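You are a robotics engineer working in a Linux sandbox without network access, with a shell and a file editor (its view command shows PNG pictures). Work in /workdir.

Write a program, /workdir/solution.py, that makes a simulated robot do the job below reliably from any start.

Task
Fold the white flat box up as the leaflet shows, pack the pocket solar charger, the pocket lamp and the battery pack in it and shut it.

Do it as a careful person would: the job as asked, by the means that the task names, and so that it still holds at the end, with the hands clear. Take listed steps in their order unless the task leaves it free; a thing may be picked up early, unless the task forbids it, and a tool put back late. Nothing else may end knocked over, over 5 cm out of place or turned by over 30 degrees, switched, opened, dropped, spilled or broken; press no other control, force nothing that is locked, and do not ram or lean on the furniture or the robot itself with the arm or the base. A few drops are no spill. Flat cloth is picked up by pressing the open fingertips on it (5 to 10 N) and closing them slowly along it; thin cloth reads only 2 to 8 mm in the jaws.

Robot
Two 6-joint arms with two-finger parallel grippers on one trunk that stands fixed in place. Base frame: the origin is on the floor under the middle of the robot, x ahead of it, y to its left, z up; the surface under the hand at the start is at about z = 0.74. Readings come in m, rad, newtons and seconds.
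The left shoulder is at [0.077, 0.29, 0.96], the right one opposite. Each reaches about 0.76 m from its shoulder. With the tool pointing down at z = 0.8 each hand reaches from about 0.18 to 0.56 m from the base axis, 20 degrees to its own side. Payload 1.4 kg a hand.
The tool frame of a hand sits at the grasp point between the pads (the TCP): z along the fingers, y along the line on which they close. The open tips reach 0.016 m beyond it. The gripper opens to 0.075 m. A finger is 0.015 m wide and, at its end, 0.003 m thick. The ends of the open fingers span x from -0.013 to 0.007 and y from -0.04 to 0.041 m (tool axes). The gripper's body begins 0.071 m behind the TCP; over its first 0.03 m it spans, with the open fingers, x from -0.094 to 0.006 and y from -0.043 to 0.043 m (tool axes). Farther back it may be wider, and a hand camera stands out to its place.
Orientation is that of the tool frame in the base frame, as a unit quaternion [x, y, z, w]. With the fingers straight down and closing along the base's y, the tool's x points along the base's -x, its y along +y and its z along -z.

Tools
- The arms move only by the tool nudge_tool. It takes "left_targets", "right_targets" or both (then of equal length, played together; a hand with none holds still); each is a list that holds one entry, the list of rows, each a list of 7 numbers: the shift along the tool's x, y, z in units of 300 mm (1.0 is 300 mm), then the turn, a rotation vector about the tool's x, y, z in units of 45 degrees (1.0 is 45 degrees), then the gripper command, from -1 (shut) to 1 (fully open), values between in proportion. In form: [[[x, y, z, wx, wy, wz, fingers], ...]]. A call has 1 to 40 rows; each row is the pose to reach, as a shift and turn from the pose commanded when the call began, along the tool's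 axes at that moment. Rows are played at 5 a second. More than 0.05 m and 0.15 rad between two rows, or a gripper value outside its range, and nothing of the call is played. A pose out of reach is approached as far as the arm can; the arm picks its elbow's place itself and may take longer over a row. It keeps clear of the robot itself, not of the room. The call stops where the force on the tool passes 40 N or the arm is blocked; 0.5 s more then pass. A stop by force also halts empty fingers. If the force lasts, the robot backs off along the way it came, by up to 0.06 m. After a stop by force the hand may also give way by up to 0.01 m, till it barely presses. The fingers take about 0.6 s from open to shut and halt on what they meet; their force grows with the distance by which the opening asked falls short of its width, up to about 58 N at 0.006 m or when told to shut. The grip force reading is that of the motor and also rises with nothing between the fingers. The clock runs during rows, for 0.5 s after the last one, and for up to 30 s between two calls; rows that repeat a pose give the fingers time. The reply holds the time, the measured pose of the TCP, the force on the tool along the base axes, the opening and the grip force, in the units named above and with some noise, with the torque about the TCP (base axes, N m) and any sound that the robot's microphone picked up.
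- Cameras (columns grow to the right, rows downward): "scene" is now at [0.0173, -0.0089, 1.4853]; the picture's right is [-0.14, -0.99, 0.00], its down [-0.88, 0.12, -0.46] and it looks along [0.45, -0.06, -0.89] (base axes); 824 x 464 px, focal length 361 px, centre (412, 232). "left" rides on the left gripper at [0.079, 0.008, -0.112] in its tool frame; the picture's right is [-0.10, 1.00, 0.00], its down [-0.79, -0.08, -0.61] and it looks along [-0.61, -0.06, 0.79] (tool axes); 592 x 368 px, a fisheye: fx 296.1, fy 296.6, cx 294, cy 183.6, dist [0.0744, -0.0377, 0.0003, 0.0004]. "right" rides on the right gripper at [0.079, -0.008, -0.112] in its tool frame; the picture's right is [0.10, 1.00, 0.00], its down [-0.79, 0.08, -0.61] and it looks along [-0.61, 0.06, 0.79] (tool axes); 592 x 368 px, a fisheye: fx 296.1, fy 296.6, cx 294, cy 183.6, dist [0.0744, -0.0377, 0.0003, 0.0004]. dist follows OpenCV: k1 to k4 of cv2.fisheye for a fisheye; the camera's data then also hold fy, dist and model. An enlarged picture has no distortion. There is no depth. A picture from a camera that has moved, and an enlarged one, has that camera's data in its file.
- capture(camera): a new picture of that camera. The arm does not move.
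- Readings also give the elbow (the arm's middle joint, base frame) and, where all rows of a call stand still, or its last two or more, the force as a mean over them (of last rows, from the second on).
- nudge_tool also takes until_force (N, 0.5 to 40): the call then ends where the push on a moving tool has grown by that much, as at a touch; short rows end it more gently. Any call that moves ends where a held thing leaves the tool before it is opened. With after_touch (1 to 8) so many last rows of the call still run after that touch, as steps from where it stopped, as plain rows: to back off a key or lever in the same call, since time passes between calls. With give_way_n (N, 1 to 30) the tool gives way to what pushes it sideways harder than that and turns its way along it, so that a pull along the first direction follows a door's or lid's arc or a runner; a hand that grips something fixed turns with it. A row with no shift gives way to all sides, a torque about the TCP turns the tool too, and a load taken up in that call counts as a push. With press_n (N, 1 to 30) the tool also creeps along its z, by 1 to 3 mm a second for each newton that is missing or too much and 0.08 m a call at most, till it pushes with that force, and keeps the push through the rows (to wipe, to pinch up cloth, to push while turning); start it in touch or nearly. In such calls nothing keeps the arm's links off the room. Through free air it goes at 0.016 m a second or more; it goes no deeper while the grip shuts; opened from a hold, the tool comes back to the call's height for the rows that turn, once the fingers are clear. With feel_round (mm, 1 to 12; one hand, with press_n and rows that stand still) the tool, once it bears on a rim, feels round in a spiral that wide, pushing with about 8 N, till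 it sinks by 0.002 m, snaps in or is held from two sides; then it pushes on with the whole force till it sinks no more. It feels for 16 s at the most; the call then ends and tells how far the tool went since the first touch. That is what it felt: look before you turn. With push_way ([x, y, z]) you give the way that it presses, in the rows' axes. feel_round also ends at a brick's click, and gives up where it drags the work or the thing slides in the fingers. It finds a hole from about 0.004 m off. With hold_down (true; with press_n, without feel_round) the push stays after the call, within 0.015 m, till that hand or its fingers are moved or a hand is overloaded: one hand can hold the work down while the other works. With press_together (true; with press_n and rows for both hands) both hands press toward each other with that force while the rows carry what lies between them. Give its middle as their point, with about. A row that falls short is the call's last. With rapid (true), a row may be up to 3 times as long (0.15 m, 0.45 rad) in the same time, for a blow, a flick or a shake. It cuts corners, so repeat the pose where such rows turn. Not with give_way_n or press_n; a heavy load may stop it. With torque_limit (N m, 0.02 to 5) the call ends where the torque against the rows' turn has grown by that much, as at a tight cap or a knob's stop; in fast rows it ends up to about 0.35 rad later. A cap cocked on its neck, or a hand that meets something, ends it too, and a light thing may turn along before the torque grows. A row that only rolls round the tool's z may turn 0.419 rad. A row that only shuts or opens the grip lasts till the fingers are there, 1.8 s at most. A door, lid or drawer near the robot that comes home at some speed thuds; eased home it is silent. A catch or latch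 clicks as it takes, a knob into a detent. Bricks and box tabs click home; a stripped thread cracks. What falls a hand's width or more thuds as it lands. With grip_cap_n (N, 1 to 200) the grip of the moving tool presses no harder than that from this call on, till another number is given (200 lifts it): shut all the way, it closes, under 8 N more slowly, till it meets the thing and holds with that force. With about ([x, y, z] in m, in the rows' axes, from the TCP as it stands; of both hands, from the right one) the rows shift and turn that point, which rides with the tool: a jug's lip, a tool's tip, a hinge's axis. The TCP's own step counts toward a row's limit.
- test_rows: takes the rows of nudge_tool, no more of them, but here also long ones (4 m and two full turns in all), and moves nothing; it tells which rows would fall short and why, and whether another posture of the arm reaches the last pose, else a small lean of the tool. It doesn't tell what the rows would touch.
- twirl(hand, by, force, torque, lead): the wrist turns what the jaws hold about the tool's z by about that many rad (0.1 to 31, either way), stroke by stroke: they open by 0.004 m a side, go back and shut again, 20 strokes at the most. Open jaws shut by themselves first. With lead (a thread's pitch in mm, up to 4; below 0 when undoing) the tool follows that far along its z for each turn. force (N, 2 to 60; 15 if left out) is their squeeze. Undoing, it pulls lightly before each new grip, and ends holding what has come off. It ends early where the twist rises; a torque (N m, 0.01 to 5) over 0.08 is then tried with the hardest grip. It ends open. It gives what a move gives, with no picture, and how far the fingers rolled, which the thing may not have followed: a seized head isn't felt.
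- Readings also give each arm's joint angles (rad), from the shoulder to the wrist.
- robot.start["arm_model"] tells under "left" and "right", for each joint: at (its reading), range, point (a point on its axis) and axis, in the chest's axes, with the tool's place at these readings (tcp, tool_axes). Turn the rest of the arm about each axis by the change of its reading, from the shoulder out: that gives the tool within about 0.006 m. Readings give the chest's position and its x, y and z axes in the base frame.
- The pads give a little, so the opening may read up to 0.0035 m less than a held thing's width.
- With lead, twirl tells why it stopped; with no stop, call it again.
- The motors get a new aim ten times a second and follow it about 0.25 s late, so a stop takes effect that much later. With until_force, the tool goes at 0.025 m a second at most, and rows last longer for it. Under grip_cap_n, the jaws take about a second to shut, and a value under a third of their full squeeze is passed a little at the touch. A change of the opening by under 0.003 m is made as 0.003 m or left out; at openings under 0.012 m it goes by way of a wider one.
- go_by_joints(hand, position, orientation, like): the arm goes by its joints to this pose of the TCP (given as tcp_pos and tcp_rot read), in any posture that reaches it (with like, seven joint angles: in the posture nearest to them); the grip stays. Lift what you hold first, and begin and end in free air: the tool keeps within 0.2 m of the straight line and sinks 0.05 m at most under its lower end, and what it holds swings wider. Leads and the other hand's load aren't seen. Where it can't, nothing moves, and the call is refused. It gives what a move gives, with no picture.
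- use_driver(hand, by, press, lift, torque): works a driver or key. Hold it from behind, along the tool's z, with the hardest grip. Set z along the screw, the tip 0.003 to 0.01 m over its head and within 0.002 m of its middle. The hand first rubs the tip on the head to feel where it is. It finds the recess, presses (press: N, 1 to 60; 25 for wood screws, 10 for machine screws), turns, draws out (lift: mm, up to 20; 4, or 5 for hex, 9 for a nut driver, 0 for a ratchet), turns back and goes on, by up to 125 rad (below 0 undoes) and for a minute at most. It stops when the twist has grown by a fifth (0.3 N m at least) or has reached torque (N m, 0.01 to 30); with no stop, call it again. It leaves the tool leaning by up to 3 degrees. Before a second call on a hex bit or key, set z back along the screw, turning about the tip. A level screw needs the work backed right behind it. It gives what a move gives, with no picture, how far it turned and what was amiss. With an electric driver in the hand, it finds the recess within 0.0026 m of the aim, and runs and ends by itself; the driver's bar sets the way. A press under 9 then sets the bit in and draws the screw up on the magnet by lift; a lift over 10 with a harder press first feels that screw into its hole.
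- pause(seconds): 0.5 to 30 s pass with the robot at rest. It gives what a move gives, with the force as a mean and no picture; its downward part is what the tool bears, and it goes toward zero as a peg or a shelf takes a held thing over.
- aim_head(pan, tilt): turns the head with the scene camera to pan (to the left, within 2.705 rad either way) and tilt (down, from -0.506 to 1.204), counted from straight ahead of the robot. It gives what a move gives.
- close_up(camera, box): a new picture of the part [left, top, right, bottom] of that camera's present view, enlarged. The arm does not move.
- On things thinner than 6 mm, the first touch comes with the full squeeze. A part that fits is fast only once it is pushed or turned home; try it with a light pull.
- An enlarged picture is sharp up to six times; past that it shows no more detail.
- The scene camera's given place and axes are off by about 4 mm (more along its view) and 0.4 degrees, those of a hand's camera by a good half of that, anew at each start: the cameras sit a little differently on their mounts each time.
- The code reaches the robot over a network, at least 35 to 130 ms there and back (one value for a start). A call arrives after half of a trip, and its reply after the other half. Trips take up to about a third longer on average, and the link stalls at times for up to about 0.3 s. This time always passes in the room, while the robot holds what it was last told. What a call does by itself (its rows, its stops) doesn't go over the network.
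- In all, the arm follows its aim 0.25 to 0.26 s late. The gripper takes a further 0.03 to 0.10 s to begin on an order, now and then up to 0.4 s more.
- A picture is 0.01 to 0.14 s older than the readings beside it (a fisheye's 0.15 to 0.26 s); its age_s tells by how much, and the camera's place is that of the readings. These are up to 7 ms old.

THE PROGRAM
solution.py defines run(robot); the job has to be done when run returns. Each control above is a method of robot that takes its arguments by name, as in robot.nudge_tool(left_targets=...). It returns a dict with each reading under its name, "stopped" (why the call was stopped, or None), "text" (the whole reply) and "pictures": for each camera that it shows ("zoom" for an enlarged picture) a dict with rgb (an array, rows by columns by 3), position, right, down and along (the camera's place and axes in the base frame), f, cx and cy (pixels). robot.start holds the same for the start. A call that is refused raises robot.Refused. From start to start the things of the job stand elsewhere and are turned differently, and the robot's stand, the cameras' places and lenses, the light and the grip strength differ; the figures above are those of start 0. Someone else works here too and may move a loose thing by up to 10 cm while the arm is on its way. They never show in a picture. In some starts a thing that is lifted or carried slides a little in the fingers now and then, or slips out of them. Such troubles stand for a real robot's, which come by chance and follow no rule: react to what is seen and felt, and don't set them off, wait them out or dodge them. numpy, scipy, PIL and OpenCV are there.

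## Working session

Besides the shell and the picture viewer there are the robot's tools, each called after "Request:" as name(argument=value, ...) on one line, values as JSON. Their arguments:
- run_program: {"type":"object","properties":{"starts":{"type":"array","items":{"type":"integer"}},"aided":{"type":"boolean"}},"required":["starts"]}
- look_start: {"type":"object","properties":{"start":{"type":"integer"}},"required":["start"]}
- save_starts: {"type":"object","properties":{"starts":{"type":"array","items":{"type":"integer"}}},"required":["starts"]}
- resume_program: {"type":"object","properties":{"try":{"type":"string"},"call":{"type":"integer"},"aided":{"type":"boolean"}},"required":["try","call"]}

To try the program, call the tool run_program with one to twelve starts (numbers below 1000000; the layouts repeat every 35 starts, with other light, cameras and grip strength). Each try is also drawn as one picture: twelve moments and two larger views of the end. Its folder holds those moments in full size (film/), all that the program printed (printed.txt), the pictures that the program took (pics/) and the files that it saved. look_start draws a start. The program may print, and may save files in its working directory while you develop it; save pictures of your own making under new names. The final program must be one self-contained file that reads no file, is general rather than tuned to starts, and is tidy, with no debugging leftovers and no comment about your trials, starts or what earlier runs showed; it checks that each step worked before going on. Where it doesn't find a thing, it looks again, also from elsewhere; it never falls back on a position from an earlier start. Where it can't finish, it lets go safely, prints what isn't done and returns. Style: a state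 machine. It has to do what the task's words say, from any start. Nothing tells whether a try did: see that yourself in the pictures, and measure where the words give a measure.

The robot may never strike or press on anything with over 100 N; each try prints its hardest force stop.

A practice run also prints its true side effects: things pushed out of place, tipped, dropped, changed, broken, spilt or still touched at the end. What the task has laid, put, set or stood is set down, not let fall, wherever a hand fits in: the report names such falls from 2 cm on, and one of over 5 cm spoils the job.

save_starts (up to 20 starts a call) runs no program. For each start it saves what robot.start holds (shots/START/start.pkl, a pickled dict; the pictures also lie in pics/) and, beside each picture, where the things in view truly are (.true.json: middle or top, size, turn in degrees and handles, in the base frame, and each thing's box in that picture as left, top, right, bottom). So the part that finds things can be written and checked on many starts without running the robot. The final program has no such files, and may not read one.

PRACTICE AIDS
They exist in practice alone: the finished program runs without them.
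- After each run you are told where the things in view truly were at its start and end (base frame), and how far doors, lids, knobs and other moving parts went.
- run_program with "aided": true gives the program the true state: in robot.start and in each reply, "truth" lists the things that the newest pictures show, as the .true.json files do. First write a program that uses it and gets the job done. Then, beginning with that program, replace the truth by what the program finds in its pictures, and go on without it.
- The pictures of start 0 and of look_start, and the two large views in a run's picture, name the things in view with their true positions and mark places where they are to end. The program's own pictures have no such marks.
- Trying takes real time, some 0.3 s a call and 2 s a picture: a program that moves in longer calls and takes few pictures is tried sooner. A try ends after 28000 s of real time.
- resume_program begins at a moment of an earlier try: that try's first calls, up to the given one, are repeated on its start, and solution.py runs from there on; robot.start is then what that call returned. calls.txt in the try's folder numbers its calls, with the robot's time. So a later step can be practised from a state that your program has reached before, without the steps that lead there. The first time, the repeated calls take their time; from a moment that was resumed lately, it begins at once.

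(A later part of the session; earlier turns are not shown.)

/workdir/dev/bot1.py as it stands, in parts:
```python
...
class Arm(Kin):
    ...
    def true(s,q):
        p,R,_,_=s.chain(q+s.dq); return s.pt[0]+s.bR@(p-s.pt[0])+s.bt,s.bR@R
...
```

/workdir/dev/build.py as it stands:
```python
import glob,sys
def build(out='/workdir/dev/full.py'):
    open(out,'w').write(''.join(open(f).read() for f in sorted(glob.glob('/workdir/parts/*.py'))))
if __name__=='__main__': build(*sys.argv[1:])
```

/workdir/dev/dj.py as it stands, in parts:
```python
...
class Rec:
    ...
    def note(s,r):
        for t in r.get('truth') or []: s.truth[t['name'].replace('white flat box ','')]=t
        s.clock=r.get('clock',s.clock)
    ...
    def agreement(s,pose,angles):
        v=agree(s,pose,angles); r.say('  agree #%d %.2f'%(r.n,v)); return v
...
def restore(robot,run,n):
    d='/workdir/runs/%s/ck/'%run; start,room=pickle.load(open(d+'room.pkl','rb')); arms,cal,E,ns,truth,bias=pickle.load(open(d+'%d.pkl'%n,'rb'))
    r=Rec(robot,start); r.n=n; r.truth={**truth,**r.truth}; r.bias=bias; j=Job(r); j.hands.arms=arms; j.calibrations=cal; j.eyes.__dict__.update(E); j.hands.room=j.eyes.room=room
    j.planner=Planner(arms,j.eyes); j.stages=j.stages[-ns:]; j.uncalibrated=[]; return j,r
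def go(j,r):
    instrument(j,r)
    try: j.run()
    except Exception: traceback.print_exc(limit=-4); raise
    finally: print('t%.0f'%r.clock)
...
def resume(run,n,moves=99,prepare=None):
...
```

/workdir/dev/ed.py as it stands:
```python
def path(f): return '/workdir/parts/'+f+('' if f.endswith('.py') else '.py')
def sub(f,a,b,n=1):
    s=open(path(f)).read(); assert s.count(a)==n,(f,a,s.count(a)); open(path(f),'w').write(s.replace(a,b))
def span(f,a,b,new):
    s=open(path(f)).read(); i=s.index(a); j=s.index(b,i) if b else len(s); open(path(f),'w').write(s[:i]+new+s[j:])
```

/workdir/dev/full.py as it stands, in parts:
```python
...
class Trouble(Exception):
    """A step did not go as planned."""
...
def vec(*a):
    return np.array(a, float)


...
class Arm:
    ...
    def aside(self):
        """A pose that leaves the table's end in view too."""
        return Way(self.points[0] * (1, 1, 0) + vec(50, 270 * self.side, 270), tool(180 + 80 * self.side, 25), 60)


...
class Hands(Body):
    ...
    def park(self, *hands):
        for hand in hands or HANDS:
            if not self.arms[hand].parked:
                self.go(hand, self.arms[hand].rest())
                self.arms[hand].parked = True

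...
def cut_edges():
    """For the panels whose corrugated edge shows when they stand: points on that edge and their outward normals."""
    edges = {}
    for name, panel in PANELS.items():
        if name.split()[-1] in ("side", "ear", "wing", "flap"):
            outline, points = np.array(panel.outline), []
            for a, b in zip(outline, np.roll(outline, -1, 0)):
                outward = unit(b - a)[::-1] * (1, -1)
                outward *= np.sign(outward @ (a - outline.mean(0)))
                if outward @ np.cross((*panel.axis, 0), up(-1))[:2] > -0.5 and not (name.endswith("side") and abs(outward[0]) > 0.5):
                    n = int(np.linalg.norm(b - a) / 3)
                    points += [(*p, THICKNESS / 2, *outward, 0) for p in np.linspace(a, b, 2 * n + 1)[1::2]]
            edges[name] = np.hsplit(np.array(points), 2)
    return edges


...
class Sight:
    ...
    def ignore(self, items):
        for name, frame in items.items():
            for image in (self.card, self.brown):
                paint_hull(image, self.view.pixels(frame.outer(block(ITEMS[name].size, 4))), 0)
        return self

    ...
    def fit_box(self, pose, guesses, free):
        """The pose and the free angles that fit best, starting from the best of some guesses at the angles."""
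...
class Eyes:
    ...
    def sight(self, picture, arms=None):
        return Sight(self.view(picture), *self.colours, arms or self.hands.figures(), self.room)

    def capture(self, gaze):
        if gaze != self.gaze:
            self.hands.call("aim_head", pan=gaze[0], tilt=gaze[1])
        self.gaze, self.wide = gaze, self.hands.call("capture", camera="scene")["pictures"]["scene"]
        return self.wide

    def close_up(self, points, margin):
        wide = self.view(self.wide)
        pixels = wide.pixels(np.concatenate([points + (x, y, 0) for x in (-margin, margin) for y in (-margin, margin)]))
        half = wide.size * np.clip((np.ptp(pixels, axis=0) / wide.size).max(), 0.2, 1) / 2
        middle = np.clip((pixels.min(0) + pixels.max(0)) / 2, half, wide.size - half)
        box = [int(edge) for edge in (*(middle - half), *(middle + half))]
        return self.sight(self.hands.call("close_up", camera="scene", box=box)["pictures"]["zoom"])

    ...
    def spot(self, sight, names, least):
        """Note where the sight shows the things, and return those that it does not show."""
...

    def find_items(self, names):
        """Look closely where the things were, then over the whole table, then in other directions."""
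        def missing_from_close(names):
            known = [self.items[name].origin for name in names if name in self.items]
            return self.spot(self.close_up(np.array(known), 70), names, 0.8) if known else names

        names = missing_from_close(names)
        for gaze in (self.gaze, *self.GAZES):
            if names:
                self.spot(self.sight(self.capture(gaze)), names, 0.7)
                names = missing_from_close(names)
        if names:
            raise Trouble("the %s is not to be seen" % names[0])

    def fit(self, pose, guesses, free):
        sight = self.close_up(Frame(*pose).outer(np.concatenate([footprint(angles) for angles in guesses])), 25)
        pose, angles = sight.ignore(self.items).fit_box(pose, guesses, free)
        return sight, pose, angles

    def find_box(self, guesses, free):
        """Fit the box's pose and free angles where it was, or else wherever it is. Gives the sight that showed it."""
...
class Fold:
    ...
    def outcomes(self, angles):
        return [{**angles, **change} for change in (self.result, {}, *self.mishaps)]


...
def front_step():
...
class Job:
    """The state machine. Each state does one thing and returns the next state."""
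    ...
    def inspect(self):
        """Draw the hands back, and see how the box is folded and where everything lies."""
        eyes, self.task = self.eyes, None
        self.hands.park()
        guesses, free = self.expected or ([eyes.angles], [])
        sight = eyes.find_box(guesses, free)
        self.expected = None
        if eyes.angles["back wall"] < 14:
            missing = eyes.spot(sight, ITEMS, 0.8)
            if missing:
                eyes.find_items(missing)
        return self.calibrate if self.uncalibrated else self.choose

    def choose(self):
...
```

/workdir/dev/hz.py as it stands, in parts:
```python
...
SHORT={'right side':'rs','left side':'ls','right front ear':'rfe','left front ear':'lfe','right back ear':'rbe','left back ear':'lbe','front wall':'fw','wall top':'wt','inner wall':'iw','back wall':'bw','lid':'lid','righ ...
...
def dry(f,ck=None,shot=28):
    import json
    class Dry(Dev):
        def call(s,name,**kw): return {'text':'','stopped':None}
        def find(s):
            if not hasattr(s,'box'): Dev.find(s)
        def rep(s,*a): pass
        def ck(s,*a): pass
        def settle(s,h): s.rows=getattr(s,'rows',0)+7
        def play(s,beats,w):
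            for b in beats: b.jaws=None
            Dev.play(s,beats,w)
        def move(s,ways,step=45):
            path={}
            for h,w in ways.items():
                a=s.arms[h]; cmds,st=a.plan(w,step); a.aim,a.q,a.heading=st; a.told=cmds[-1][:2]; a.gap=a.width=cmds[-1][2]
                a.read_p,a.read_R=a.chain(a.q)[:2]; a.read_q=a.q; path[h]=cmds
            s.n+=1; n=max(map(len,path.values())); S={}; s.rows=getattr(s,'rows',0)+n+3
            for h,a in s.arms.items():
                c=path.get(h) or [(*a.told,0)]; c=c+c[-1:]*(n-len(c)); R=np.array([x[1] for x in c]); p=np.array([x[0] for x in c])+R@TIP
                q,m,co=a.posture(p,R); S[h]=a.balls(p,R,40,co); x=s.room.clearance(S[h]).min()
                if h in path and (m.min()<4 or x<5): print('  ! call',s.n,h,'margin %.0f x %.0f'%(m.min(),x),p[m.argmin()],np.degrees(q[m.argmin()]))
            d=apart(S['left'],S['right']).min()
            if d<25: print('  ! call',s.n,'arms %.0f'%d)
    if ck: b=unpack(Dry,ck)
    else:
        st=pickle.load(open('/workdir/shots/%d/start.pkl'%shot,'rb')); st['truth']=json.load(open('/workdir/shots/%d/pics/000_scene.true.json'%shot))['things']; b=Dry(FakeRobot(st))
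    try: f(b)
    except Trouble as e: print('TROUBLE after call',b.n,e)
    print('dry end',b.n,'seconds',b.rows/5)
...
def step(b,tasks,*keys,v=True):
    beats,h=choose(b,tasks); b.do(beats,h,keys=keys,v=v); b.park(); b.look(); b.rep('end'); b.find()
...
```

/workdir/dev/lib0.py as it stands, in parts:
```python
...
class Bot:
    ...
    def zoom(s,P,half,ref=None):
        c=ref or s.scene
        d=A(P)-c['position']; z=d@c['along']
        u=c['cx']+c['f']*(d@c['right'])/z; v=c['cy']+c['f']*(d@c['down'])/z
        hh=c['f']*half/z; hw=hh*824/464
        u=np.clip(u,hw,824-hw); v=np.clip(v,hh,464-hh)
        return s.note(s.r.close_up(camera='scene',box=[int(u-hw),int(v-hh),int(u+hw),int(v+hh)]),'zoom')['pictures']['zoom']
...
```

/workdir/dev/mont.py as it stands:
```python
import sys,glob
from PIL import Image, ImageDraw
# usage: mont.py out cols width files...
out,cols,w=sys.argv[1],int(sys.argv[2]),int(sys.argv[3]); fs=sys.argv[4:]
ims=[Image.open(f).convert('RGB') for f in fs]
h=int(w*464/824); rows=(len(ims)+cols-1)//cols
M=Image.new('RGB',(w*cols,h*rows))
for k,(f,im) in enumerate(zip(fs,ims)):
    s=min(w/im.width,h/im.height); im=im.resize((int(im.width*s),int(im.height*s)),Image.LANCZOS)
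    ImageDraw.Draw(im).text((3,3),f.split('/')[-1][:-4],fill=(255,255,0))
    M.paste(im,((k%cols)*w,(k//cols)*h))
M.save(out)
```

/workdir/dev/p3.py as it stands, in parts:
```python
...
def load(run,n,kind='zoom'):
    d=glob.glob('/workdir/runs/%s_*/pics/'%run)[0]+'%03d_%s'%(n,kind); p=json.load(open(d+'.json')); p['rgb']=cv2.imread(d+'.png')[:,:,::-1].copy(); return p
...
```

View /workdir/pics/m.png

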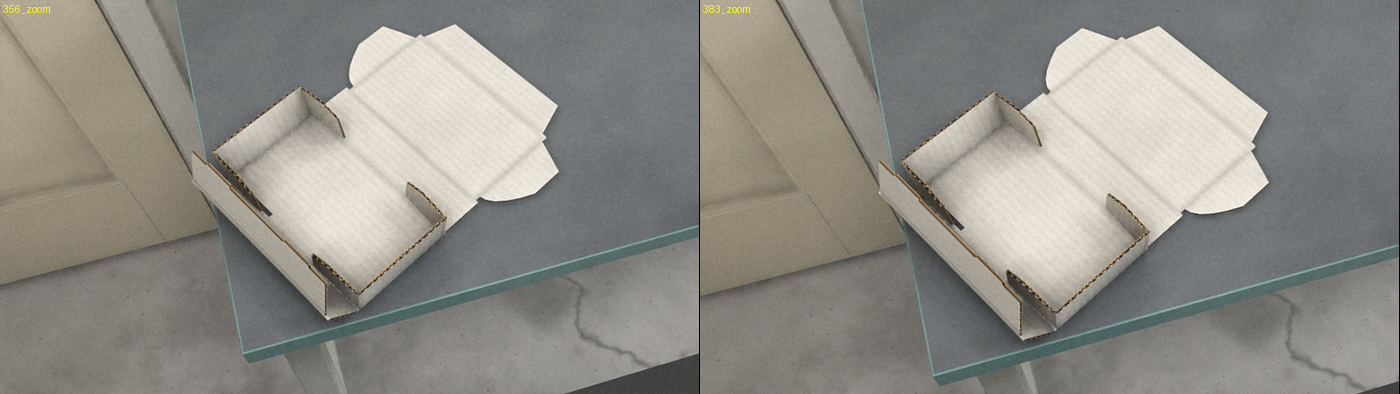

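```bash
cd /workdir; cat runs/141_start144/pics/356_zoom.json; echo; cat dev/ld.py | head -20; ls runs/141_start144/ck; cat > dev/off.py <<'EOF'
"""offline vision tests on a run's pictures"""
from dj import *
import json,glob
from PIL import Image
def pic(path):
    d=json.load(open(path[:-4]+'.json')); d['rgb']=np.array(Image.open(path).convert('RGB')); return d
class Fake:
    class Refused(Exception): pass
    def __init__(s): s.start={}
def eyes_at(run,n):
    j,r=restore(Fake(),run,n); return j,r
def truth_of(path):
    return {SHORT[k]:t['now'] for t in json.load(open(path[:-4]+'.true.json')) for k in [t['name'].replace('white flat box ','')] if k in SHORT}
EOF
cat > dev/t0.py <<'EOF'
from ed import *
sub('40_see','''name.split()[-1] in ("side", "ear", "wing", "flap"):''','''name.endswith(("side", "ear", "inner wall", "wing", "flap")):''')
EOF
cd dev; python3 t0.py; python3 build.py; cat > t1.py <<'EOF'
from off import *
j,r=eyes_at('131_start144',262); E=j.eyes; step=front_step()
for p,tr in (('141_start144/pics/333',(21,0,1)),('141_start144/pics/356',(49,48,6)),('141_start144/pics/383',(50,51,6)),('141_start144/pics/422',(89,89,90))):
    s=E.sight(pic('/workdir/runs/%s_zoom.png'%p)).ignore(E.items); t=time.time()
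    pose,a=s.fit_box(vec(423.5,-17,-62),step.outcomes(E.angles),list(step.least)); print(tr,pose,[a[k] for k in step.least],s.agreement(pose,a),time.time()-t)
for run,tr in (('132_start144',(89,6,136)),('133_start144',(51,58,9))):
    p=sorted(glob.glob('/workdir/runs/%s/pics/*zoom.png'%run))[-2]
    s=E.sight(pic(p)).ignore(E.items); pose,a=s.fit_box(vec(428,-12,-62),step.outcomes(E.angles),list(step.least)); print(tr,pose,[a[k] for k in step.least],s.agreement(pose,a))
EOF
python3 t1.py
```

```text
{"position": [0.0148, -0.0188, 1.4851], "right": [-0.2953, -0.9554, 0.0], "down": [-0.8512, 0.2631, -0.4542], "along": [0.434, -0.1341, -0.8909], "f": 1011.6, "cx": 543.4, "cy": 255.9, "age_s": 0.04}
from dj import *
def f(b):
    H,E=b.H,b.E; n='battery pack'; fr=E.items[n]; a=H.arms['right']
    task,target=b.j.planner.shift(n,b.j.planner.sweep([],[],E.box)); g=task.grip
    H.play(within(fr,g.take[:1]),'right'); c=fr.ways([g.carry])[0]
    def rep(t):
        r=H.call('pause',seconds=0.5); T=b.r.truth[n]
        print(t,fr.inner(a.tip()[0]),'push',a.push,'ft',np.array(r['right_ft_force']),np.array(T['centre'])*1000,T['yaw'])
    for z in (12,6,0,-6,-12,-18,-24):
        H.move({'right':[Way(c.p+up(z),c.R,10)]},6); rep(z)
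        if z in(0,-12,-24): b.snap('right')
    d=unit(target.origin-fr.origin)
    for k in (10,25,50):
        H.move({'right':[Way(c.p+up(-24)+k*d)]},8); rep('d%d'%k)
    b.snap('right'); H.move({'right':[Way(c.p+up(50)+50*d)]},20); rep('up'); b.r.r.aim_head(pan=2.5,tilt=0)
run=lab(f,'126_start144',71)
262.pkl
285.pkl
307.pkl
332.pkl
369.pkl
room.pkl
(21, 0, 1) [423.5 -16.5 -62.3] [np.float64(21.0), np.float64(0.0), np.float64(1.0)] 0.965602673427057 0.33681416511535645
(49, 48, 6) [424.  -17.5 -62.3] [np.float64(47.0), np.float64(48.0), np.float64(15.0)] 0.9449208779989791 0.3593027591705322
(50, 51, 6) [423.5 -17.5 -62.2] [np.float64(48.0), np.float64(48.0), np.float64(12.0)] 0.9540620808584019 0.33654046058654785
(89, 89, 90) [423.  -17.5 -62.2] [np.float64(88.0), np.float64(95.0), np.float64(91.0)] 0.9707226923451027 0.3482503890991211
(89, 6, 136) [432.5  -6.5 -63.8] [np.float64(46.0), np.float64(48.0), np.float64(60.0)] 0.9668930875049946
(51, 58, 9) [424.  -16.  -62.5] [np.float64(53.0), np.float64(52.0), np.float64(13.0)] 0.9445180523352104
```

```bash
cd /workdir; cat > solution.py <<'EOF'
import sys; sys.path.insert(0,'/workdir/dev')
from dj import *
Job.MOST_TROUBLES=5
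run=resume('131_start144',262,22)
EOF
python3 -c "import solution"
```

```text
(no output)
```

Request:
resume_program(try="131_start144", call=262, aided=true)

```text
start 144: the program ran to its end; ended at 806 s after 200 calls; force stops 0; side effects: none; picture: runs/142_start144/film.png
truly, at the start (base frame, m): white flat box middle [0.452, -0.299, 0.741], turned 149.0 degrees; pocket solar charger middle [0.345, 0.033, 0.748], turned -172.0 degrees; white flat box inside top [0.451, -0.301, 0.743], turned 149.0 degrees; pocket lamp middle [0.5, -0.009, 0.749], turned -72.0 degrees; battery pack middle [0.69, -0.032, 0.749], turned 150.0 degrees; white flat box right side middle [0.35, -0.239, 0.741], turned to 0.0 degrees (shut 90.0, open 0.0); white flat box right back ear middle [0.31, -0.306, 0.741], turned to 0.0 degrees (shut 90.0, open 0.0); white flat box right front ear middle [0.391, -0.168, 0.741], turned to -0.0 degrees (shut 90.0, open 0.0); white flat box right lid wing middle [0.28, -0.378, 0.741], turned to 0.0 degrees (shut 90.0, open 0.0); white flat box back wall middle [0.412, -0.368, 0.741], turned to -0.0 degrees (shut 90.0, open 0.0); white flat box front wall middle [0.493, -0.231, 0.741], turned to -0.0 degrees (shut 90.0, open 0.0); white flat box lid middle [0.374, -0.431, 0.741], turned to -0.0 degrees (shut 90.0, open 0.0); white flat box wall top middle [0.506, -0.209, 0.741], turned to -0.0 degrees (shut 90.0, open 0.0); white flat box inner wall middle [0.519, -0.187, 0.741], turned to -0.0 degrees (shut 90.0, open 0.0); white flat box lid flap middle [0.338, -0.491, 0.741], turned to 0.0 degrees (shut 90.0, open 0.0); white flat box left side middle [0.555, -0.36, 0.741], turned to 0.0 degrees (shut 90.0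, open 0.0)
truly, at the end (base frame, m): white flat box middle [0.434, -0.033, 0.742], turned -21.0 degrees; pocket solar charger middle [0.405, -0.601, 0.748], turned 59.0 degrees; white flat box inside top [0.435, -0.032, 0.744], turned -21.0 degrees; pocket lamp middle [0.488, -0.575, 0.749], turned -119.0 degrees; battery pack middle [0.566, -0.559, 0.749], turned 17.0 degrees; white flat box wall top middle [0.415, -0.084, 0.787], turned to 83.5 degrees (shut 90.0, open 0.0); white flat box front wall middle [0.414, -0.086, 0.764], turned to 89.4 degrees (shut 90.0, open 0.0)
truly, parts that move: white flat box right side turns from 90 (shut) to 0 (open) degrees: 0 at the start, 0 to 91.4 on the way, 89.5 at the end; white flat box right back ear turns from 90 (shut) to 0 (open) degrees: 0 at the start, 0 to 87.6 on the way, 87.2 at the end; white flat box right front ear turns from 90 (shut) to 0 (open) degrees: -0 at the start, -0 to 106.8 on the way, 89.6 at the end; white flat box right lid wing turns from 90 (shut) to 0 (open) degrees: 0 at the start, 0 to 101.3 on the way, 55.6 at the end; white flat box back wall turns from 90 (shut) to 0 (open) degrees: -0 at the start, -5 to 1.2 on the way, -0.6 at the end; white flat box front wall turns from 90 (shut) to 0 (open) degrees: -0 at the start, -0 to 92.2 on the way, 89.4 at the end; white flat box lid turns from 90 (shut) to 0 (open) degrees: -0 at the start, -4 to 4.2 on the way, -0.6 at the end; white flat box wall top turns from 90 (shut) to 0 (open) degrees: -0 at the start, -0 to 96.5 on the way, 83.5 at the end
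li/l4 [fw89 wt96/88 iw90] rw/r14 [rw55] f/r8 [fl79] Hr(433,-34,71) lw/l15 [lw56] sc/r20 #379 While in 'pack': the solar charger seems to have been moved.
#397 While in 'inspect': the solar charger is not to be seen.
#413 While in 'inspect': the solar charger is not to be seen.
#429 While in 'inspect': the solar charger is not to be seen.
#445 While in 'inspect': the solar charger is not to be seen.
#461 While in 'inspect': the solar charger is not to be seen.
Not done: pack the solar charger; pack the lamp; pack the battery pack; shut the lid.
t803
```

```bash
cd /workdir; P=runs/142_start144/pics; ls $P | grep png | tail -62 | head -26 | tr '\n' ' '; grep -n -A12 "== sc/" runs/142_start144/trace.txt | cut -c1-150; sed -n 375,398p runs/142_start144/calls.txt | cut -c1-120
```

```text
429_zoom.png 434_right.png 438_zoom.png 439_zoom.png 440_scene.png 441_zoom.png 442_scene.png 443_zoom.png 445_scene.png 446_zoom.png 448_scene.png 449_zoom.png 451_scene.png 452_zoom.png 453_zoom.png 454_zoom.png 455_scene.png 456_zoom.png 458_scene.png 459_zoom.png 461_scene.png 462_zoom.png 464_scene.png 465_zoom.png 467_scene.png 468_zoom.png 75:== sc/r20 #374 t754 [428.5 -38.5  68.5] 
76-  0 #378 r(-473 -111 46) F(1 -0 -0) w70.2  box(1 1 0|1)
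77-TROUBLE #379 the solar charger seems to have been moved
78-== recover #379
79-  agree #383 0.93
80-TROUBLE #397 the solar charger is not to be seen
81-== recover #397
82-  agree #398 0.94
83-TROUBLE #413 the solar charger is not to be seen
84-== recover #413
85-  agree #414 0.93
86-TROUBLE #429 the solar charger is not to be seen
87-== recover #429
375 757.6 s nudge_tool
376 758.8 s nudge_tool
377 759.6 s nudge_tool
378 760.3 s nudge_tool
379 760.4 s capture
380 762.4 s nudge_tool
381 763.8 s nudge_tool
382 766.3 s nudge_tool
383 766.4 s close_up
384 766.6 s close_up
385 766.7 s capture
386 766.9 s close_up
387 767.0 s capture
388 767.1 s close_up
389 768.6 s aim_head
390 768.7 s capture
391 768.8 s close_up
392 770.7 s aim_head
393 770.8 s capture
394 770.9 s close_up
395 772.4 s aim_head
396 772.5 s capture
397 772.7 s close_up
398 772.8 s close_up
```

```bash
cd /workdir; P=runs/142_start144/pics; python3 dev/mont.py pics/m.png 3 560 $P/434_right.png $P/439_zoom.png $P/440_scene.png $P/441_zoom.png $P/448_scene.png $P/449_zoom.png; cat parts/29_room.py
```

```text
# ---------------------------------------------------------------------------------------------------- the room

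CELL, CORNER = 5, vec(-100, -1000)
PLAN = np.stack(np.meshgrid(np.arange(-100, 1000, CELL), np.arange(-1000, 600, CELL), 0.0, indexing="ij"), -1)[:, :, 0]
PLATFORM = vec((170, -410, 125), (170, 410, 125), (-200, 410, 125), (-200, -410, 125))


def cells(points):
    """Places as pixels of a picture of the table from above."""
    return (points[..., 1::-1] - CORNER[::-1]) / CELL


def lookup(field, points):
    i = np.clip(np.int32((points[..., :2] - CORNER) / CELL + 0.5), 0, np.array(field.shape[:2]) - 1)
    return field[i[..., 0], i[..., 1]]


def empty_plan():
    return np.zeros(PLAN.shape[:2], np.uint8)


def distance_from(mask):
    return cv2.distanceTransform(np.uint8(mask == 0), cv2.DIST_L2, 5) * CELL


def tones(rgb, blur=0.8):
    """The logarithm of the brightness, and how much bluer than red each pixel is."""
    r, g, b = np.moveaxis(np.log(cv2.GaussianBlur(np.float32(rgb), (0, 0), blur) + 8), -1, 0)
    return np.stack([(r + g + b) / 3, b - r], -1)


class Room:
    """The table top, and the things on and behind it that must not be touched."""

    LAYER, TALLEST = 20, 280

    def __init__(self, sights, loose):
        bare = np.any([sight.bare_table() for sight in sights], 0)
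        eye, movable = sights[0].view, empty_plan()
        self.in_view = distance_from(~sights[0].in_view())
        for shape in loose:
            paint_hull(movable, cells(eye.shade(shape)), 1)
        movable = distance_from(movable) < 13
        covered = paint_hull(empty_plan(), cells(eye.shade(PLATFORM)), 1) > 0
        solid = ndimage.binary_opening(bare, np.ones((4, 4)))
        labels, _ = ndimage.label(solid | movable)
        hull = cv2.convexHull(np.float32(PLAN[solid & np.isin(labels, labels[movable])][:, :2]))[:, 0]
        top = paint(empty_plan(), cells(hull), 1)
        self.inside = distance_from(1 - top) - distance_from(top)
        behind = np.zeros_like(bare)
        for a, b in zip(hull, np.roll(hull, -1, 0)):
            outward = unit(b - a)[::-1] * (1, -1)
            if outward @ unit(a + b) > 0.75 and np.linalg.norm(b - a) > 60:
                behind |= (PLAN[..., :2] - a) @ outward > 0
        bare = ndimage.binary_dilation(bare) | movable | covered
        self.taken = column = ~bare & ((self.inside > 12) | behind)
        layers = []
        for z in range(0, 2 * self.TALLEST, self.LAYER):
            layers.append(column & (z <= self.TALLEST))
            column = column & ~lookup(bare, eye.shade(PLAN + up(z + self.LAYER / 2)))
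        self.space = ndimage.distance_transform_edt(~np.stack(layers, -1), (CELL, CELL, self.LAYER)).astype(np.float32)

    def distance(self, points):
        i = np.clip(np.int32((points - (*CORNER, 0)) / (CELL, CELL, self.LAYER) + 0.5), 0, np.array(self.space.shape) - 1)
        return self.space[i[..., 0], i[..., 1], i[..., 2]]

    def clearance(self, balls, push=0):
        """The room that an arm has to the things, the robot's platform and the table."""
        balls, radii = balls[..., :Arm.BELOW_ELBOW, :], Arm.RADII[:Arm.BELOW_ELBOW]
        platform = np.linalg.norm(np.maximum(balls[..., ::2] - PLATFORM[0, ::2], 0), axis=-1) - 2 * push
        room = (np.minimum(platform, self.distance(balls)) - radii).min(-1)
        return np.minimum(room, 2 * ((balls[..., 2] - radii)[..., Arm.FINGERS:Arm.HAND].min(-1) - 3))
```

View /workdir/pics/m.png

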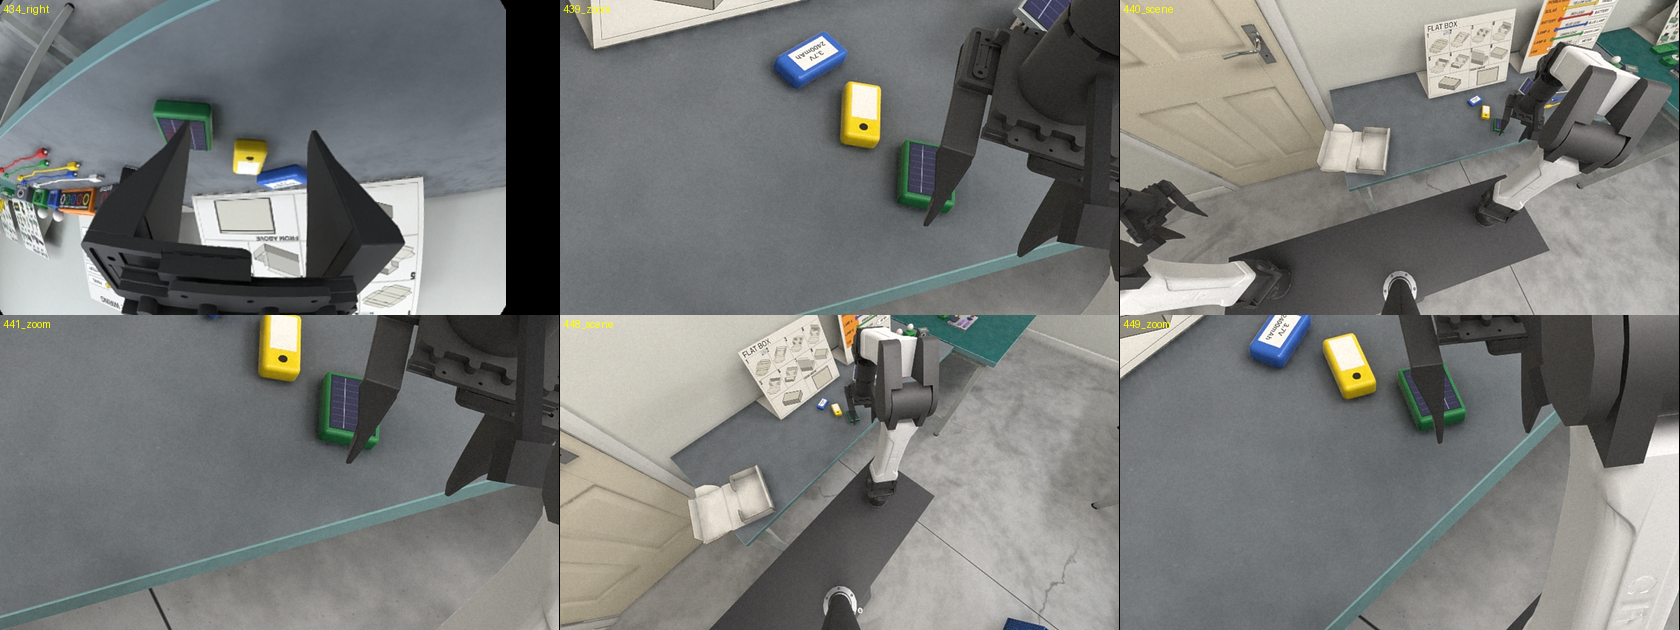

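```bash
cd /workdir; cat > dev/t0.py <<'EOF'
from ed import *
span('40_see','    def find_items(self, names):','    def fit(self, pose','''    def find_items(self, names):
        """Look closely where the things were, then over the whole table, then all round with the hands aside."""
        def missing_from_close(names):
            known = [self.items[name].origin for name in names if name in self.items]
            return self.spot(self.close_up(np.array(known), 70), names, 0.8) if known else names

        names, usual = missing_from_close(names), self.gaze
        for hand, gazes in ((None, [usual]), ("right", self.GAZES), ("left", self.GAZES)):
            if names and hand:
                self.hands.go(hand, self.hands.arms[hand].aside())
            for gaze in gazes:
                if names:
                    self.spot(self.sight(self.capture(gaze)), names, 0.7)
                    names = missing_from_close(names)
        if self.gaze != usual:
            self.capture(usual)
        if names:
            raise Trouble("the %s is not to be seen" % names[0])

''')
sub('50_job','''                eyes.find_items(missing)
''','''                eyes.find_items(missing)
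                self.hands.park()
''')
EOF
cd dev; python3 t0.py; python3 build.py; cd ..; cat parts/30_plan.py; cat > solution.py <<'EOF'
import sys; sys.path.insert(0,'/workdir/dev')
from dj import *
Job.MOST_TROUBLES=3
run=resume('142_start144',374,14)
EOF
python3 -c "import solution"
```

```text
# ---------------------------------------------------------------------------------------------------- the planning

def solid(points, radii=0):
    """Balls as rows of x, y, z and radius."""
    return np.c_[points, np.broadcast_to(radii, len(points))]


class Task:
    """A skill given to one hand, with the poses that stand for it when places are compared."""

    def __init__(self, beats, worker, grip=None):
        self.beats, self.worker, self.grip, self.failures = beats, worker, grip, 0
        self.hands = (worker, OTHER[worker])
        self.poses, self.pairs = ([], []), set()
        last, index = [Way(), Way()], [None, None]
        for beat in beats:
            for i in range(max(map(len, beat.ways))):
                for role, ways in enumerate(beat.ways):
                    if i < len(ways):
                        last[role] = follow(last[role], ways[i])
                        index[role] = self.keep(role, last[role])
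                if None not in index:
                    self.pairs.add(tuple(index))
            if beat.leave:
                index[0 if beat.ways[0] else 1] = None
        self.balls = np.concatenate([solid(Arm.hand(*way[:3]), Arm.RADII[:Arm.HAND]) for way in sum(self.poses, [])])

    def keep(self, role, way):
        for i, known in enumerate(self.poses[role]):
            if np.linalg.norm(known.p - way.p) < 14 and np.trace(known.R.T @ way.R) > 1 + 2 * cosd(7):
                if np.linalg.norm(way.force) > np.linalg.norm(known.force):
                    self.poses[role][i] = known._replace(force=way.force)
                return i
        self.poses[role].append(way)
        return len(self.poses[role]) - 1

    def gap_to(self, places, points):
        """For many places: the least room between the hands and some points."""
        return (KDTree(points).query(placed(np.atleast_2d(places), self.balls[:, :3]))[0] - self.balls[:, 3]).min(1)

    def low_balls(self, frame):
        low = self.balls[self.balls[:, 2] - self.balls[:, 3] < 26]
        return solid(frame.outer(low[:, :3]), low[:, 3])

    def ease(self, arms, room, places, least=0):
        """For many places: the degrees left to the joints' limits, or less where room is short. Rough under least."""
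        ease, alive, spin = np.full(len(places), 20.0), np.arange(len(places)), spins(places)

        def tip(way):
            return spin[alive] @ way.p + places[alive] * (1, 1, 0), spin[alive] @ way.R

        def joints(role, way):
            return arms[self.hands[role]].posture(*tip(way))[1]

        def figure(role, way):
            arm, pose = arms[self.hands[role]], tip(way)
            return arm.balls(*pose, way.gap, arm.posture(*pose)[2])

        def elbow_room(role, way):
            balls = figure(role, way)
            space = room.clearance(balls, np.linalg.norm(way.force))
            return (np.minimum(space, lookup(room.inside, balls[:, :2]).min(1) - 3) if way.force[2] < -2.5 else space) / 2

        def between_arms(a, b):
            return apart(figure(0, self.poses[0][a]), figure(1, self.poses[1][b])) / 2 - 3

        everyone = [(role, way) for role in (0, 1) for way in self.poses[role]]
        for test, cases in ((joints, [case for k in range(4) for case in everyone[k::4]]), (elbow_room, everyone),
                            (between_arms, self.pairs)):
            for case in cases:
                if len(alive):
                    ease[alive] = np.minimum(ease[alive], test(*case))
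                    alive = alive[ease[alive] > least]
        return ease - 4 * self.failures


def tasks_of(skills):
    return [Task(beats, hand) for beats in skills for hand in HANDS]


def grip_tasks(grips):
    return [Task(grip.take + grip.let, hand, grip) for grip in grips for hand in HANDS]


@functools.lru_cache(None)
def lifts(name, tilts=(0, 15, 30), skews=(None,)):
    return grip_tasks([item_grip(ITEMS[name].size, *how) for how in itertools.product(tilts, (0, 1), skews)])


def box_grips(angles):
    """The ways to hold the box in its present shape."""
    standing = [side for side, name in SIDES.items() if angles[name + " side"] > 68]
    flat = [side for side, name in SIDES.items() if angles[name + " side"] < 14]
    return side_grips(standing) + ear_grips(flat) + (front_grips() if angles["front wall"] > 80 else [])


def grid(*axes):
    return np.stack(np.meshgrid(*axes, indexing="ij"), -1).astype(float)


def swept(shapes, balls=()):
    """The distance of each cell of the plan from some outlines and balls."""
    mask = empty_plan()
    for shape in shapes:
        paint_hull(mask, cells(shape), 1)
    for ball in balls:
        cv2.circle(mask, tuple(np.int32(cells(ball[:3]).round()).tolist()), int(round(ball[3] / CELL)), 1, -1)
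    return distance_from(mask)


class Planner:
    """Chooses skills, places for the box with the hauls that lead there, and places for things in the way."""

    ENOUGH, GOOD = 1.5, 5
    TAKE, STEP_SERVED, THING_IN_THE_WAY = 9, 22, 25

    def __init__(self, arms, eyes):
        self.arms, self.eyes, self.room = arms, eyes, eyes.room
        self.stuck = set()

    def ease(self, task, places, least=0):
        return task.ease(self.arms, self.room, np.atleast_2d(places), least)

    def best_ease(self, tasks, places):
        ease = np.zeros(len(places))
        for task in tasks:
            poor = np.flatnonzero(ease < 2 * self.GOOD)
            if len(poor):
                ease[poor] = np.maximum(ease[poor], self.ease(task, places[poor], self.GOOD - 2))
        return ease

    def things(self):
        """The outlines of the things that still lie on the table."""
        return {name: frame.outer(block(ITEMS[name].size)) for name, frame in self.eyes.items.items()
                if not self.eyes.in_tray(frame)}

    def touched(self, task, frame):
        return [name for name, points in self.things().items() if task.gap_to(frame.pose, points)[0] < 5]

    def pick(self, tasks, frame):
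        """The best of some tasks at one place, or None."""
        rated = [(ease, self.touched(task, frame), task) for task in tasks for ease in self.ease(task, frame.pose)
                 if ease >= self.ENOUGH]
        rated = [(min(ease, 14) + ease / 10 - 7 * len(names), task) for ease, names, task in rated
                 if self.stuck.isdisjoint(names)]
        return max(rated, key=lambda r: r[0])[1] if rated else None

    def margins(self, places):
        """How far the box keeps from other things and from the platform, and its middle from the table's edge."""
        points = placed(places, footprint(self.eyes.angles))
        middle = placed(places, [(u, v, 0) for u in (-20, 95) for v in (-55, 55)])
        return np.stack([self.room.distance(points).min(1) - 16, points[..., 0].min(1) - 175,
                         lookup(self.room.inside, middle).min(1) - 15], -1)

    def crowding(self, places, margin, names=ITEMS):
        """How many of some things lie within a margin of the box."""
        middle = Frame(450, -200, 0)
        near = swept([middle.outer(outline) for outline in outlines(self.eyes.angles).values()]) < margin
        count, spin = np.zeros(len(places)), spins(places)
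        for points in [points for name, points in self.things().items() if name in names]:
            count += lookup(near, middle.outer((points[::2] - (places * (1, 1, 0))[:, None]) @ spin)).any(1)
        return count

    def haul_costs(self, mesh, start, grips):
        """Seconds to each place of a mesh, and the way back from it. Layer 0 is the box let go, the others held."""
        places, size = mesh.reshape(-1, 3), mesh[..., 0].size
        margins = self.margins(places)
        allowed = np.flatnonzero((margins >= np.minimum(margins[start] - 3, 0)).all(1))
        toll, index = np.zeros(size), np.arange(size).reshape(mesh.shape[:3])
        toll[allowed] = (3 * self.crowding(places[allowed], 10) + 40 * self.crowding(places[allowed], 10, self.stuck)
                         - np.minimum(margins[allowed], 0).sum(1) / 10)
        edges = [([start], [start], [1])]
        for layer, task in enumerate(grips, 1):
            ease = np.zeros(size)
            ease[allowed] = self.ease(task, places[allowed])
            held = np.flatnonzero(ease > self.ENOUGH)
            strain = np.maximum(2 * self.GOOD - ease, 0)
            if not len(held):
                continue
            touches = task.gap_to(places[held], np.concatenate([[up(-99)], *self.things().values()])) < 5
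            edges.append((held, held + layer * size, self.TAKE + strain[held] + self.THING_IN_THE_WAY * touches))
            for shift in list(itertools.product((-1, 0, 1), repeat=3))[:13]:
                beside = np.roll(index, shift, (0, 1, 2)).ravel()[held]
                ok = (ease[beside] > self.ENOUGH) & (abs(places[beside] - places[held])[:, :2].max(1) < 21)
                a, b = held[ok], beside[ok]
                cost = np.linalg.norm(vec(0.2, 0.2, 0.35) * shift) + (toll + strain / 10)[[a, b]].mean(0)
                edges.append((a + layer * size, b + layer * size, cost))
        a, b, cost = map(np.concatenate, zip(*edges))
        graph = sparse.csr_matrix((cost, (a, b)), shape=[size * (len(grips) + 1)] * 2)
        cost, back = dijkstra(graph, directed=False, indices=start, return_predecessors=True)
        return cost[:size] - np.minimum(margins, 0).sum(1), back

    def hauls(self, stages):
        """Hauls to a place that serves the first stage, and as many of the next as pays. Gives them and the tasks.

        A stage is a list of steps in free order, and a step a list of tasks to choose from.
        """
        pose, grips = self.eyes.box.pose, grip_tasks(box_grips(self.eyes.angles))
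        mesh = grid(np.arange(220, 640, 20) + (pose[0] + 10) % 20 - 10, np.arange(-460, 260, 20) + (pose[1] + 10) % 20 - 10,
                    np.arange(-180, 180, 10) + (pose[2] + 180) % 10)
        places = mesh.reshape(-1, 3)
        start = np.linalg.norm(places - pose, axis=1).argmin()
        cost, back = self.haul_costs(mesh, start, grips)
        cost[start] = np.inf
        alive = np.flatnonzero(np.isfinite(cost))
        for margin, names in ((30, ITEMS), (30, self.stuck), (70, self.stuck), (110, self.stuck), (150, self.stuck)):
            cost[alive] += self.THING_IN_THE_WAY * self.crowding(places[alive], margin, names)
        worth = np.full(len(places), -np.inf)
        for k, stage in enumerate(stages):
            eases = np.array([self.best_ease(tasks, places[alive]) for tasks in stage])
            served = eases > self.GOOD - 2
            gain = (served * (self.STEP_SERVED / len(stage) ** 0.5 - 2.5 * np.maximum(2 * self.GOOD - eases, 0))).sum(0)
            worth[alive] = worth[alive] + gain if k else np.where(served.any(0), gain - cost[alive], -np.inf)
            alive = alive[served.all(0)]
            if not len(alive):
                break
        if not np.isfinite(worth.max()):
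            raise Trouble("no place for the box is within reach")
        nodes = [worth.argmax()]
        while nodes[0] != start:
            nodes.insert(0, back[nodes[0]])
        legs = [(grips[layer - 1], places[np.array(list(leg)) % len(places)])
                for layer, leg in itertools.groupby(nodes, lambda node: node // len(places)) if layer]
        end = Frame(*places[nodes[-1]])
        return legs, [task for stage in stages[:2] for tasks in stage for task in [self.pick(tasks, end)] if task]

    def sweep(self, legs, tasks, frame):
        """The distance of each cell from what some hauls, and then some tasks, pass over."""
        frames = [frame] + [Frame(*pose) for _, path in legs for pose in fine_path(path)]
        balls = [task.low_balls(Frame(*path[end])) for task, path in legs for end in (0, -1)]
        balls += [task.low_balls(frames[-1]) for task in tasks]
        shapes = [f.outer(outline) for f in frames for outline in outlines(self.eyes.angles).values()]
        return swept(shapes, np.concatenate(balls) if balls else ())

    def in_the_way(self, legs, tasks):
        """The things that the first of some hauls, or else the first of some tasks, would touch."""
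        if not legs:
            under = self.sweep([], [], self.eyes.box) == 0
            return self.touched(tasks[0], self.eyes.box) + [n for n, p in self.things().items() if lookup(under, p).any()]
        (task, path), there = legs[0], self.sweep([], [], self.eyes.box)
        passed, end = self.sweep(legs[:1], [], self.eyes.box), self.sweep([], [], Frame(*path[-1]))
        return [name for name, points in self.things().items()
                if lookup(passed, points).min() < min(9, lookup(there, points).min() - 2) or lookup(end, points).min() < 15
                or name in self.touched(task, self.eyes.box)]

    def clutter(self, name):
        """Points on the other things and on the box's raised panels."""
        card = self.eyes.box.outer(footprint(self.eyes.angles))
        return np.concatenate([card[card[:, 2] > 8], [up(-99)]] + [p for n, p in self.things().items() if n != name])

    def takes(self, name, tasks):
        """Those of some grips that can take a thing where it lies, each with its ease."""
        frame, clutter = self.eyes.items[name], self.clutter(name)
        rated = [(min(self.ease(task, frame.pose)[0], 2 * task.gap_to(frame.pose, clutter)[0] + 8), task) for task in tasks]
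        return [(ease, task) for ease, task in rated if ease >= self.ENOUGH]

    def far_things(self):
        """The things that lie where neither hand could lift them."""
        return [name for name in self.things()
                if all(self.ease(task, self.eyes.items[name].pose)[0] < self.ENOUGH + 1 for task in lifts(name))]

    def free_places(self, name):
        """Places on the table and in view where a thing can lie clear of all else."""
        others = swept([self.eyes.box.outer(o) for o in outlines(self.eyes.angles).values()]
                       + [points for n, points in self.things().items() if n != name])
        places = grid(np.arange(220, 700, 20), np.arange(-640, 340, 20), np.arange(-180, 180, 30)).reshape(-1, 3)
        points = placed(places, block(ITEMS[name].size))
        return places[np.min([lookup(self.room.inside, points) - 26, lookup(self.room.in_view, points) - 12,
                              self.room.distance(points) - 25, lookup(others, points) - 24], 0).min(1) > 0]

    def handiness(self, name, places):
        """For many places: the ease with which a thing would be lifted there."""
        handy, clutter = np.zeros(len(places)), self.clutter(name)
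        for task in lifts(name):
            ease = self.ease(task, places) - task.grip.slant() / 10
            better = np.flatnonzero(ease > np.minimum(handy, 8) + 0.5)
            better = better[task.gap_to(places[better], clutter) > 6] if len(better) else better
            handy[better] = ease[better]
        return handy

    def shift(self, name, keep_clear):
        """A grip for a thing and a handy place for it out of the way, or None."""
        places, clutter = self.free_places(name), self.clutter(name)
        clear = lookup(keep_clear, placed(places, block(ITEMS[name].size))).min(1)
        handy = self.handiness(name, places)
        far = np.linalg.norm(places[:, :2] - self.eyes.items[name].pose[:2], axis=1)
        worth = (np.minimum(clear, 60) + 5 * np.minimum(handy, 8) - far / 20
                 + np.minimum(np.linalg.norm(places[:, :2] - (420, -40), axis=1), 400) / 5)
        usable = (handy > 2) & (clear > 16)
        places, worth = places[usable], worth[usable]
        for tasks in (lifts(name, (0, 15, 30, -15, 42)), lifts(name, (36, 46, 53), (0, -14, 14)), lifts(name, (46, 53), (-27, 27))):
            takes, ratings = self.takes(name, tasks) if len(places) else [], []
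            for ease, task in takes:
                ease = np.minimum(self.ease(task, places), ease)
                possible = (ease > self.ENOUGH) & (task.gap_to(places, clutter) > 3)
                ratings.append(np.where(possible, worth + 3 * np.minimum(ease, 8) - task.grip.slant() / 3, -np.inf))
            if np.isfinite(ratings).any():
                take, place = np.unravel_index(np.argmax(ratings), np.shape(ratings))
                return takes[take][1], Frame(*places[place])
        self.stuck.add(name)


def fine_path(path):
    """The poses of a haul, with its corners rounded and at most five degrees between them."""
    path = np.c_[path[:, :2], np.degrees(np.unwrap(np.radians(path[:, 2])))]
    middles = (path[:-1] + path[1:]) / 2
    corners = (middles[:-1] + 2 * path[1:-1] + middles[1:]) / 4
    return np.array([path[0], *(pose for pair in zip(middles, [*corners, path[-1]]) for pose in pair)])
```

Request:
resume_program(try="142_start144", call=374, aided=true)

```text
start 144: the program ran to its end; ended at 940 s after 105 calls; force stops 0; side effects: none; picture: runs/143_start144/film.png
truly, at the start (base frame, m): white flat box middle [0.452, -0.299, 0.741], turned 149.0 degrees; pocket solar charger middle [0.345, 0.033, 0.748], turned -172.0 degrees; white flat box inside top [0.451, -0.301, 0.743], turned 149.0 degrees; pocket lamp middle [0.5, -0.009, 0.749], turned -72.0 degrees; battery pack middle [0.69, -0.032, 0.749], turned 150.0 degrees; white flat box right side middle [0.35, -0.239, 0.741], turned to 0.0 degrees (shut 90.0, open 0.0); white flat box right back ear middle [0.31, -0.306, 0.741], turned to 0.0 degrees (shut 90.0, open 0.0); white flat box right front ear middle [0.391, -0.168, 0.741], turned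 to -0.0 degrees (shut 90.0, open 0.0); white flat box right lid wing middle [0.28, -0.378, 0.741], turned to 0.0 degrees (shut 90.0, open 0.0); white flat box back wall middle [0.412, -0.368, 0.741], turned to -0.0 degrees (shut 90.0, open 0.0); white flat box front wall middle [0.493, -0.231, 0.741], turned to -0.0 degrees (shut 90.0, open 0.0); white flat box lid middle [0.374, -0.431, 0.741], turned to -0.0 degrees (shut 90.0, open 0.0); white flat box wall top middle [0.506, -0.209, 0.741], turned to -0.0 degrees (shut 90.0, open 0.0); white flat box inner wall middle [0.519, -0.187, 0.741], turned to -0.0 degrees (shut 90.0, open 0.0); white flat box lid flap middle [0.338, -0.491, 0.741], turned to 0.0 degrees (shut 90.0, open 0.0); white flat box left side middle [0.555, -0.36, 0.741], turned to 0.0 degrees (shut 90.0, open 0.0)
truly, at the end (base frame, m): white flat box middle [0.432, -0.034, 0.741], turned -18.0 degrees; white flat box inside top [0.432, -0.032, 0.743], turned -18.0 degrees; white flat box wall top middle [0.415, -0.085, 0.787], turned to 83.5 degrees (shut 90.0, open 0.0); white flat box front wall middle [0.414, -0.088, 0.764], turned to 89.4 degrees (shut 90.0, open 0.0); white flat box left front ear middle [0.35, -0.064, 0.764], turned to 89.6 degrees (shut 90.0, open 0.0)
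truly, parts that move: white flat box right side turns from 90 (shut) to 0 (open) degrees: 0 at the start, 0 to 91.4 on the way, 89.9 at the end; white flat box right back ear turns from 90 (shut) to 0 (open) degrees: 0 at the start, 0 to 90.1 on the way, 90 at the end; white flat box right front ear turns from 90 (shut) to 0 (open) degrees: -0 at the start, -0 to 106.8 on the way, 89.6 at the end; white flat box right lid wing turns from 90 (shut) to 0 (open) degrees: 0 at the start, 0 to 105.7 on the way, 87.6 at the end; white flat box back wall turns from 90 (shut) to 0 (open) degrees: -0 at the start, -5 to 90.6 on the way, 90.5 at the end; white flat box front wall turns from 90 (shut) to 0 (open) degrees: -0 at the start, -0 to 92.2 on the way, 89.4 at the end; white flat box lid turns from 90 (shut) to 0 (open) degrees: -0 at the start, -4 to 91.1 on the way, 91.1 at the end; white flat box wall top turns from 90 (shut) to 0 (open) degrees: -0 at the start, -0 to 96.5 on the way, 83.5 at the end
sc/r20 #379 While in 'pack': the solar charger seems to have been moved.
sc/r18 l/r20 bp/r20 l/l16 [bw90 lid99/91] The box is folded, packed and shut.
t937
```

```bash
cd /workdir; grep -A48 "== l/l16" runs/143_start144/trace.txt | cut -c1-170
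```

```text
== l/l16 #440 t857 [428.5 -38.5  68.5] 32
  agree #446 0.94
  0 #446 l(213 0 50) F(-0 -0 0) w36.1 r(-39 -95 52) F(-0 0 -0) w30.4  
  1 #447 l(213 -0 50) F(0 -1 0) w36.1 r(-18 -96 32) F(-1 0 -9) w2.1  
  2 #448 l(208 1 17) F(0 -2 -2) w2.1 r(-18 -96 32) F(1 -0 -10) w2.1  
  3 #450 l(140 0 127) F(-1 -1 1) w2.1 r(-18 -96 32) F(-0 1 -10) w2.1 bw 42 lid 11 fl 76 
  4 #451 l(186 48 14) F(0 0 0) w0.0 r(-18 -96 32) F(-1 -0 -9) w2.1 bw 18 lid 1 
  5 #452 l(46 50 111) F(-2 1 0) w0.0 r(-18 -96 32) F(0 -0 -10) w2.1 rbe 90 bw 91 lid 11 lbe 90 
  6 #453 l(38 81 111) F(-2 3 -0) w61.9 r(-18 -96 32) F(1 -1 -11) w2.1 lid 20 
  7 #455 l(23 82 98) F(-3 1 -2) w62.1 r(-18 -96 32) F(1 -0 -10) w2.1 lid 24 
  8 #456 l(28 83 100) F(-1 0 -0) w61.9 r(-49 -116 77) F(1 -2 1) w23.9 lid 20 
  9 #457 l(28 83 100) F(-2 1 0) w61.9 r(-50 -124 80) F(0 0 0) w0.0  
  10 #460 l(28 83 100) F(-1 1 1) w61.9 r(14 -119 97) F(-0 -0 0) w0.0  
  11 #461 l(25 58 100) F(-2 -5 -1) w62.3 r(7 -87 90) F(2 5 -2) w0.0 rw 106 lid 23 lw 104 box(-0 1 1|0)
  12 #462 l(19 58 97) F(-3 -6 -3) w62.3 r(-0 -86 83) F(3 3 -1) w0.0 lid 27 box(-0 1 1|0)
  13 #463 l(13 57 91) F(-3 -7 -3) w62.3 r(-8 -85 75) F(3 3 -1) w0.0 lid 34 fl 73 box(-0 1 1|0)
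  14 #464 l(9 57 84) F(-2 -6 -5) w62.3 r(-15 -84 63) F(3 3 -0) w0.0 lid 47 box(0 0 1|0)
  15 #465 l(10 57 76) F(-3 -7 -5) w62.3 r(-17 -83 53) F(4 4 -0) w0.0 lid 62 box(0 0 1|0)
  16 #466 l(-6 77 71) F(-1 2 -0) w61.9 r(-12 -117 57) F(0 -1 -1) w0.0 rw 88 lid 57 lw 86 box(-1 2 2|0)
  17 #467 l(-6 77 71) F(-1 1 -2) w62.1 r(-63 -24 98) F(0 -1 0) w0.0  box(-1 2 2|0)
  18 #468 l(-9 78 72) F(-1 2 -1) w61.9 r(-35 -27 77) F(3 -0 -1) w0.0 fl 112 box(-1 3 3|0)
  19 #469 l(-12 78 64) F(-2 0 -2) w62.1 r(-38 -26 66) F(2 -0 -1) w0.0 lid 63 box(-1 3 3|0)
  20 #470 l(-15 79 58) F(-3 -2 -2) w61.9 r(-40 -26 58) F(2 0 -0) w0.0 lid 69 box(-1 3 3|0)
  21 #471 l(-15 79 52) F(-2 0 -3) w62.1 r(-41 -26 51) F(2 -0 0) w0.0 lid 74 box(-1 3 3|0)
  22 #473 l(-15 79 52) F(-2 1 -2) w62.1 fl 99 box(-1 3 3|0)
  23 #475 l(-14 81 32) F(1 2 -4) w62.1 lid 91 fl 89 box(-1 3 3|0)
  24 #476 l(4 85 119) F(0 -1 0) w61.9  box(-1 3 3|0)
  agree #478 0.96
  seen #478 [425.5 -39.   71.8] bw90 lid99/91  s(3 -54 0) l(3 3 2) b(1 50 2)
```

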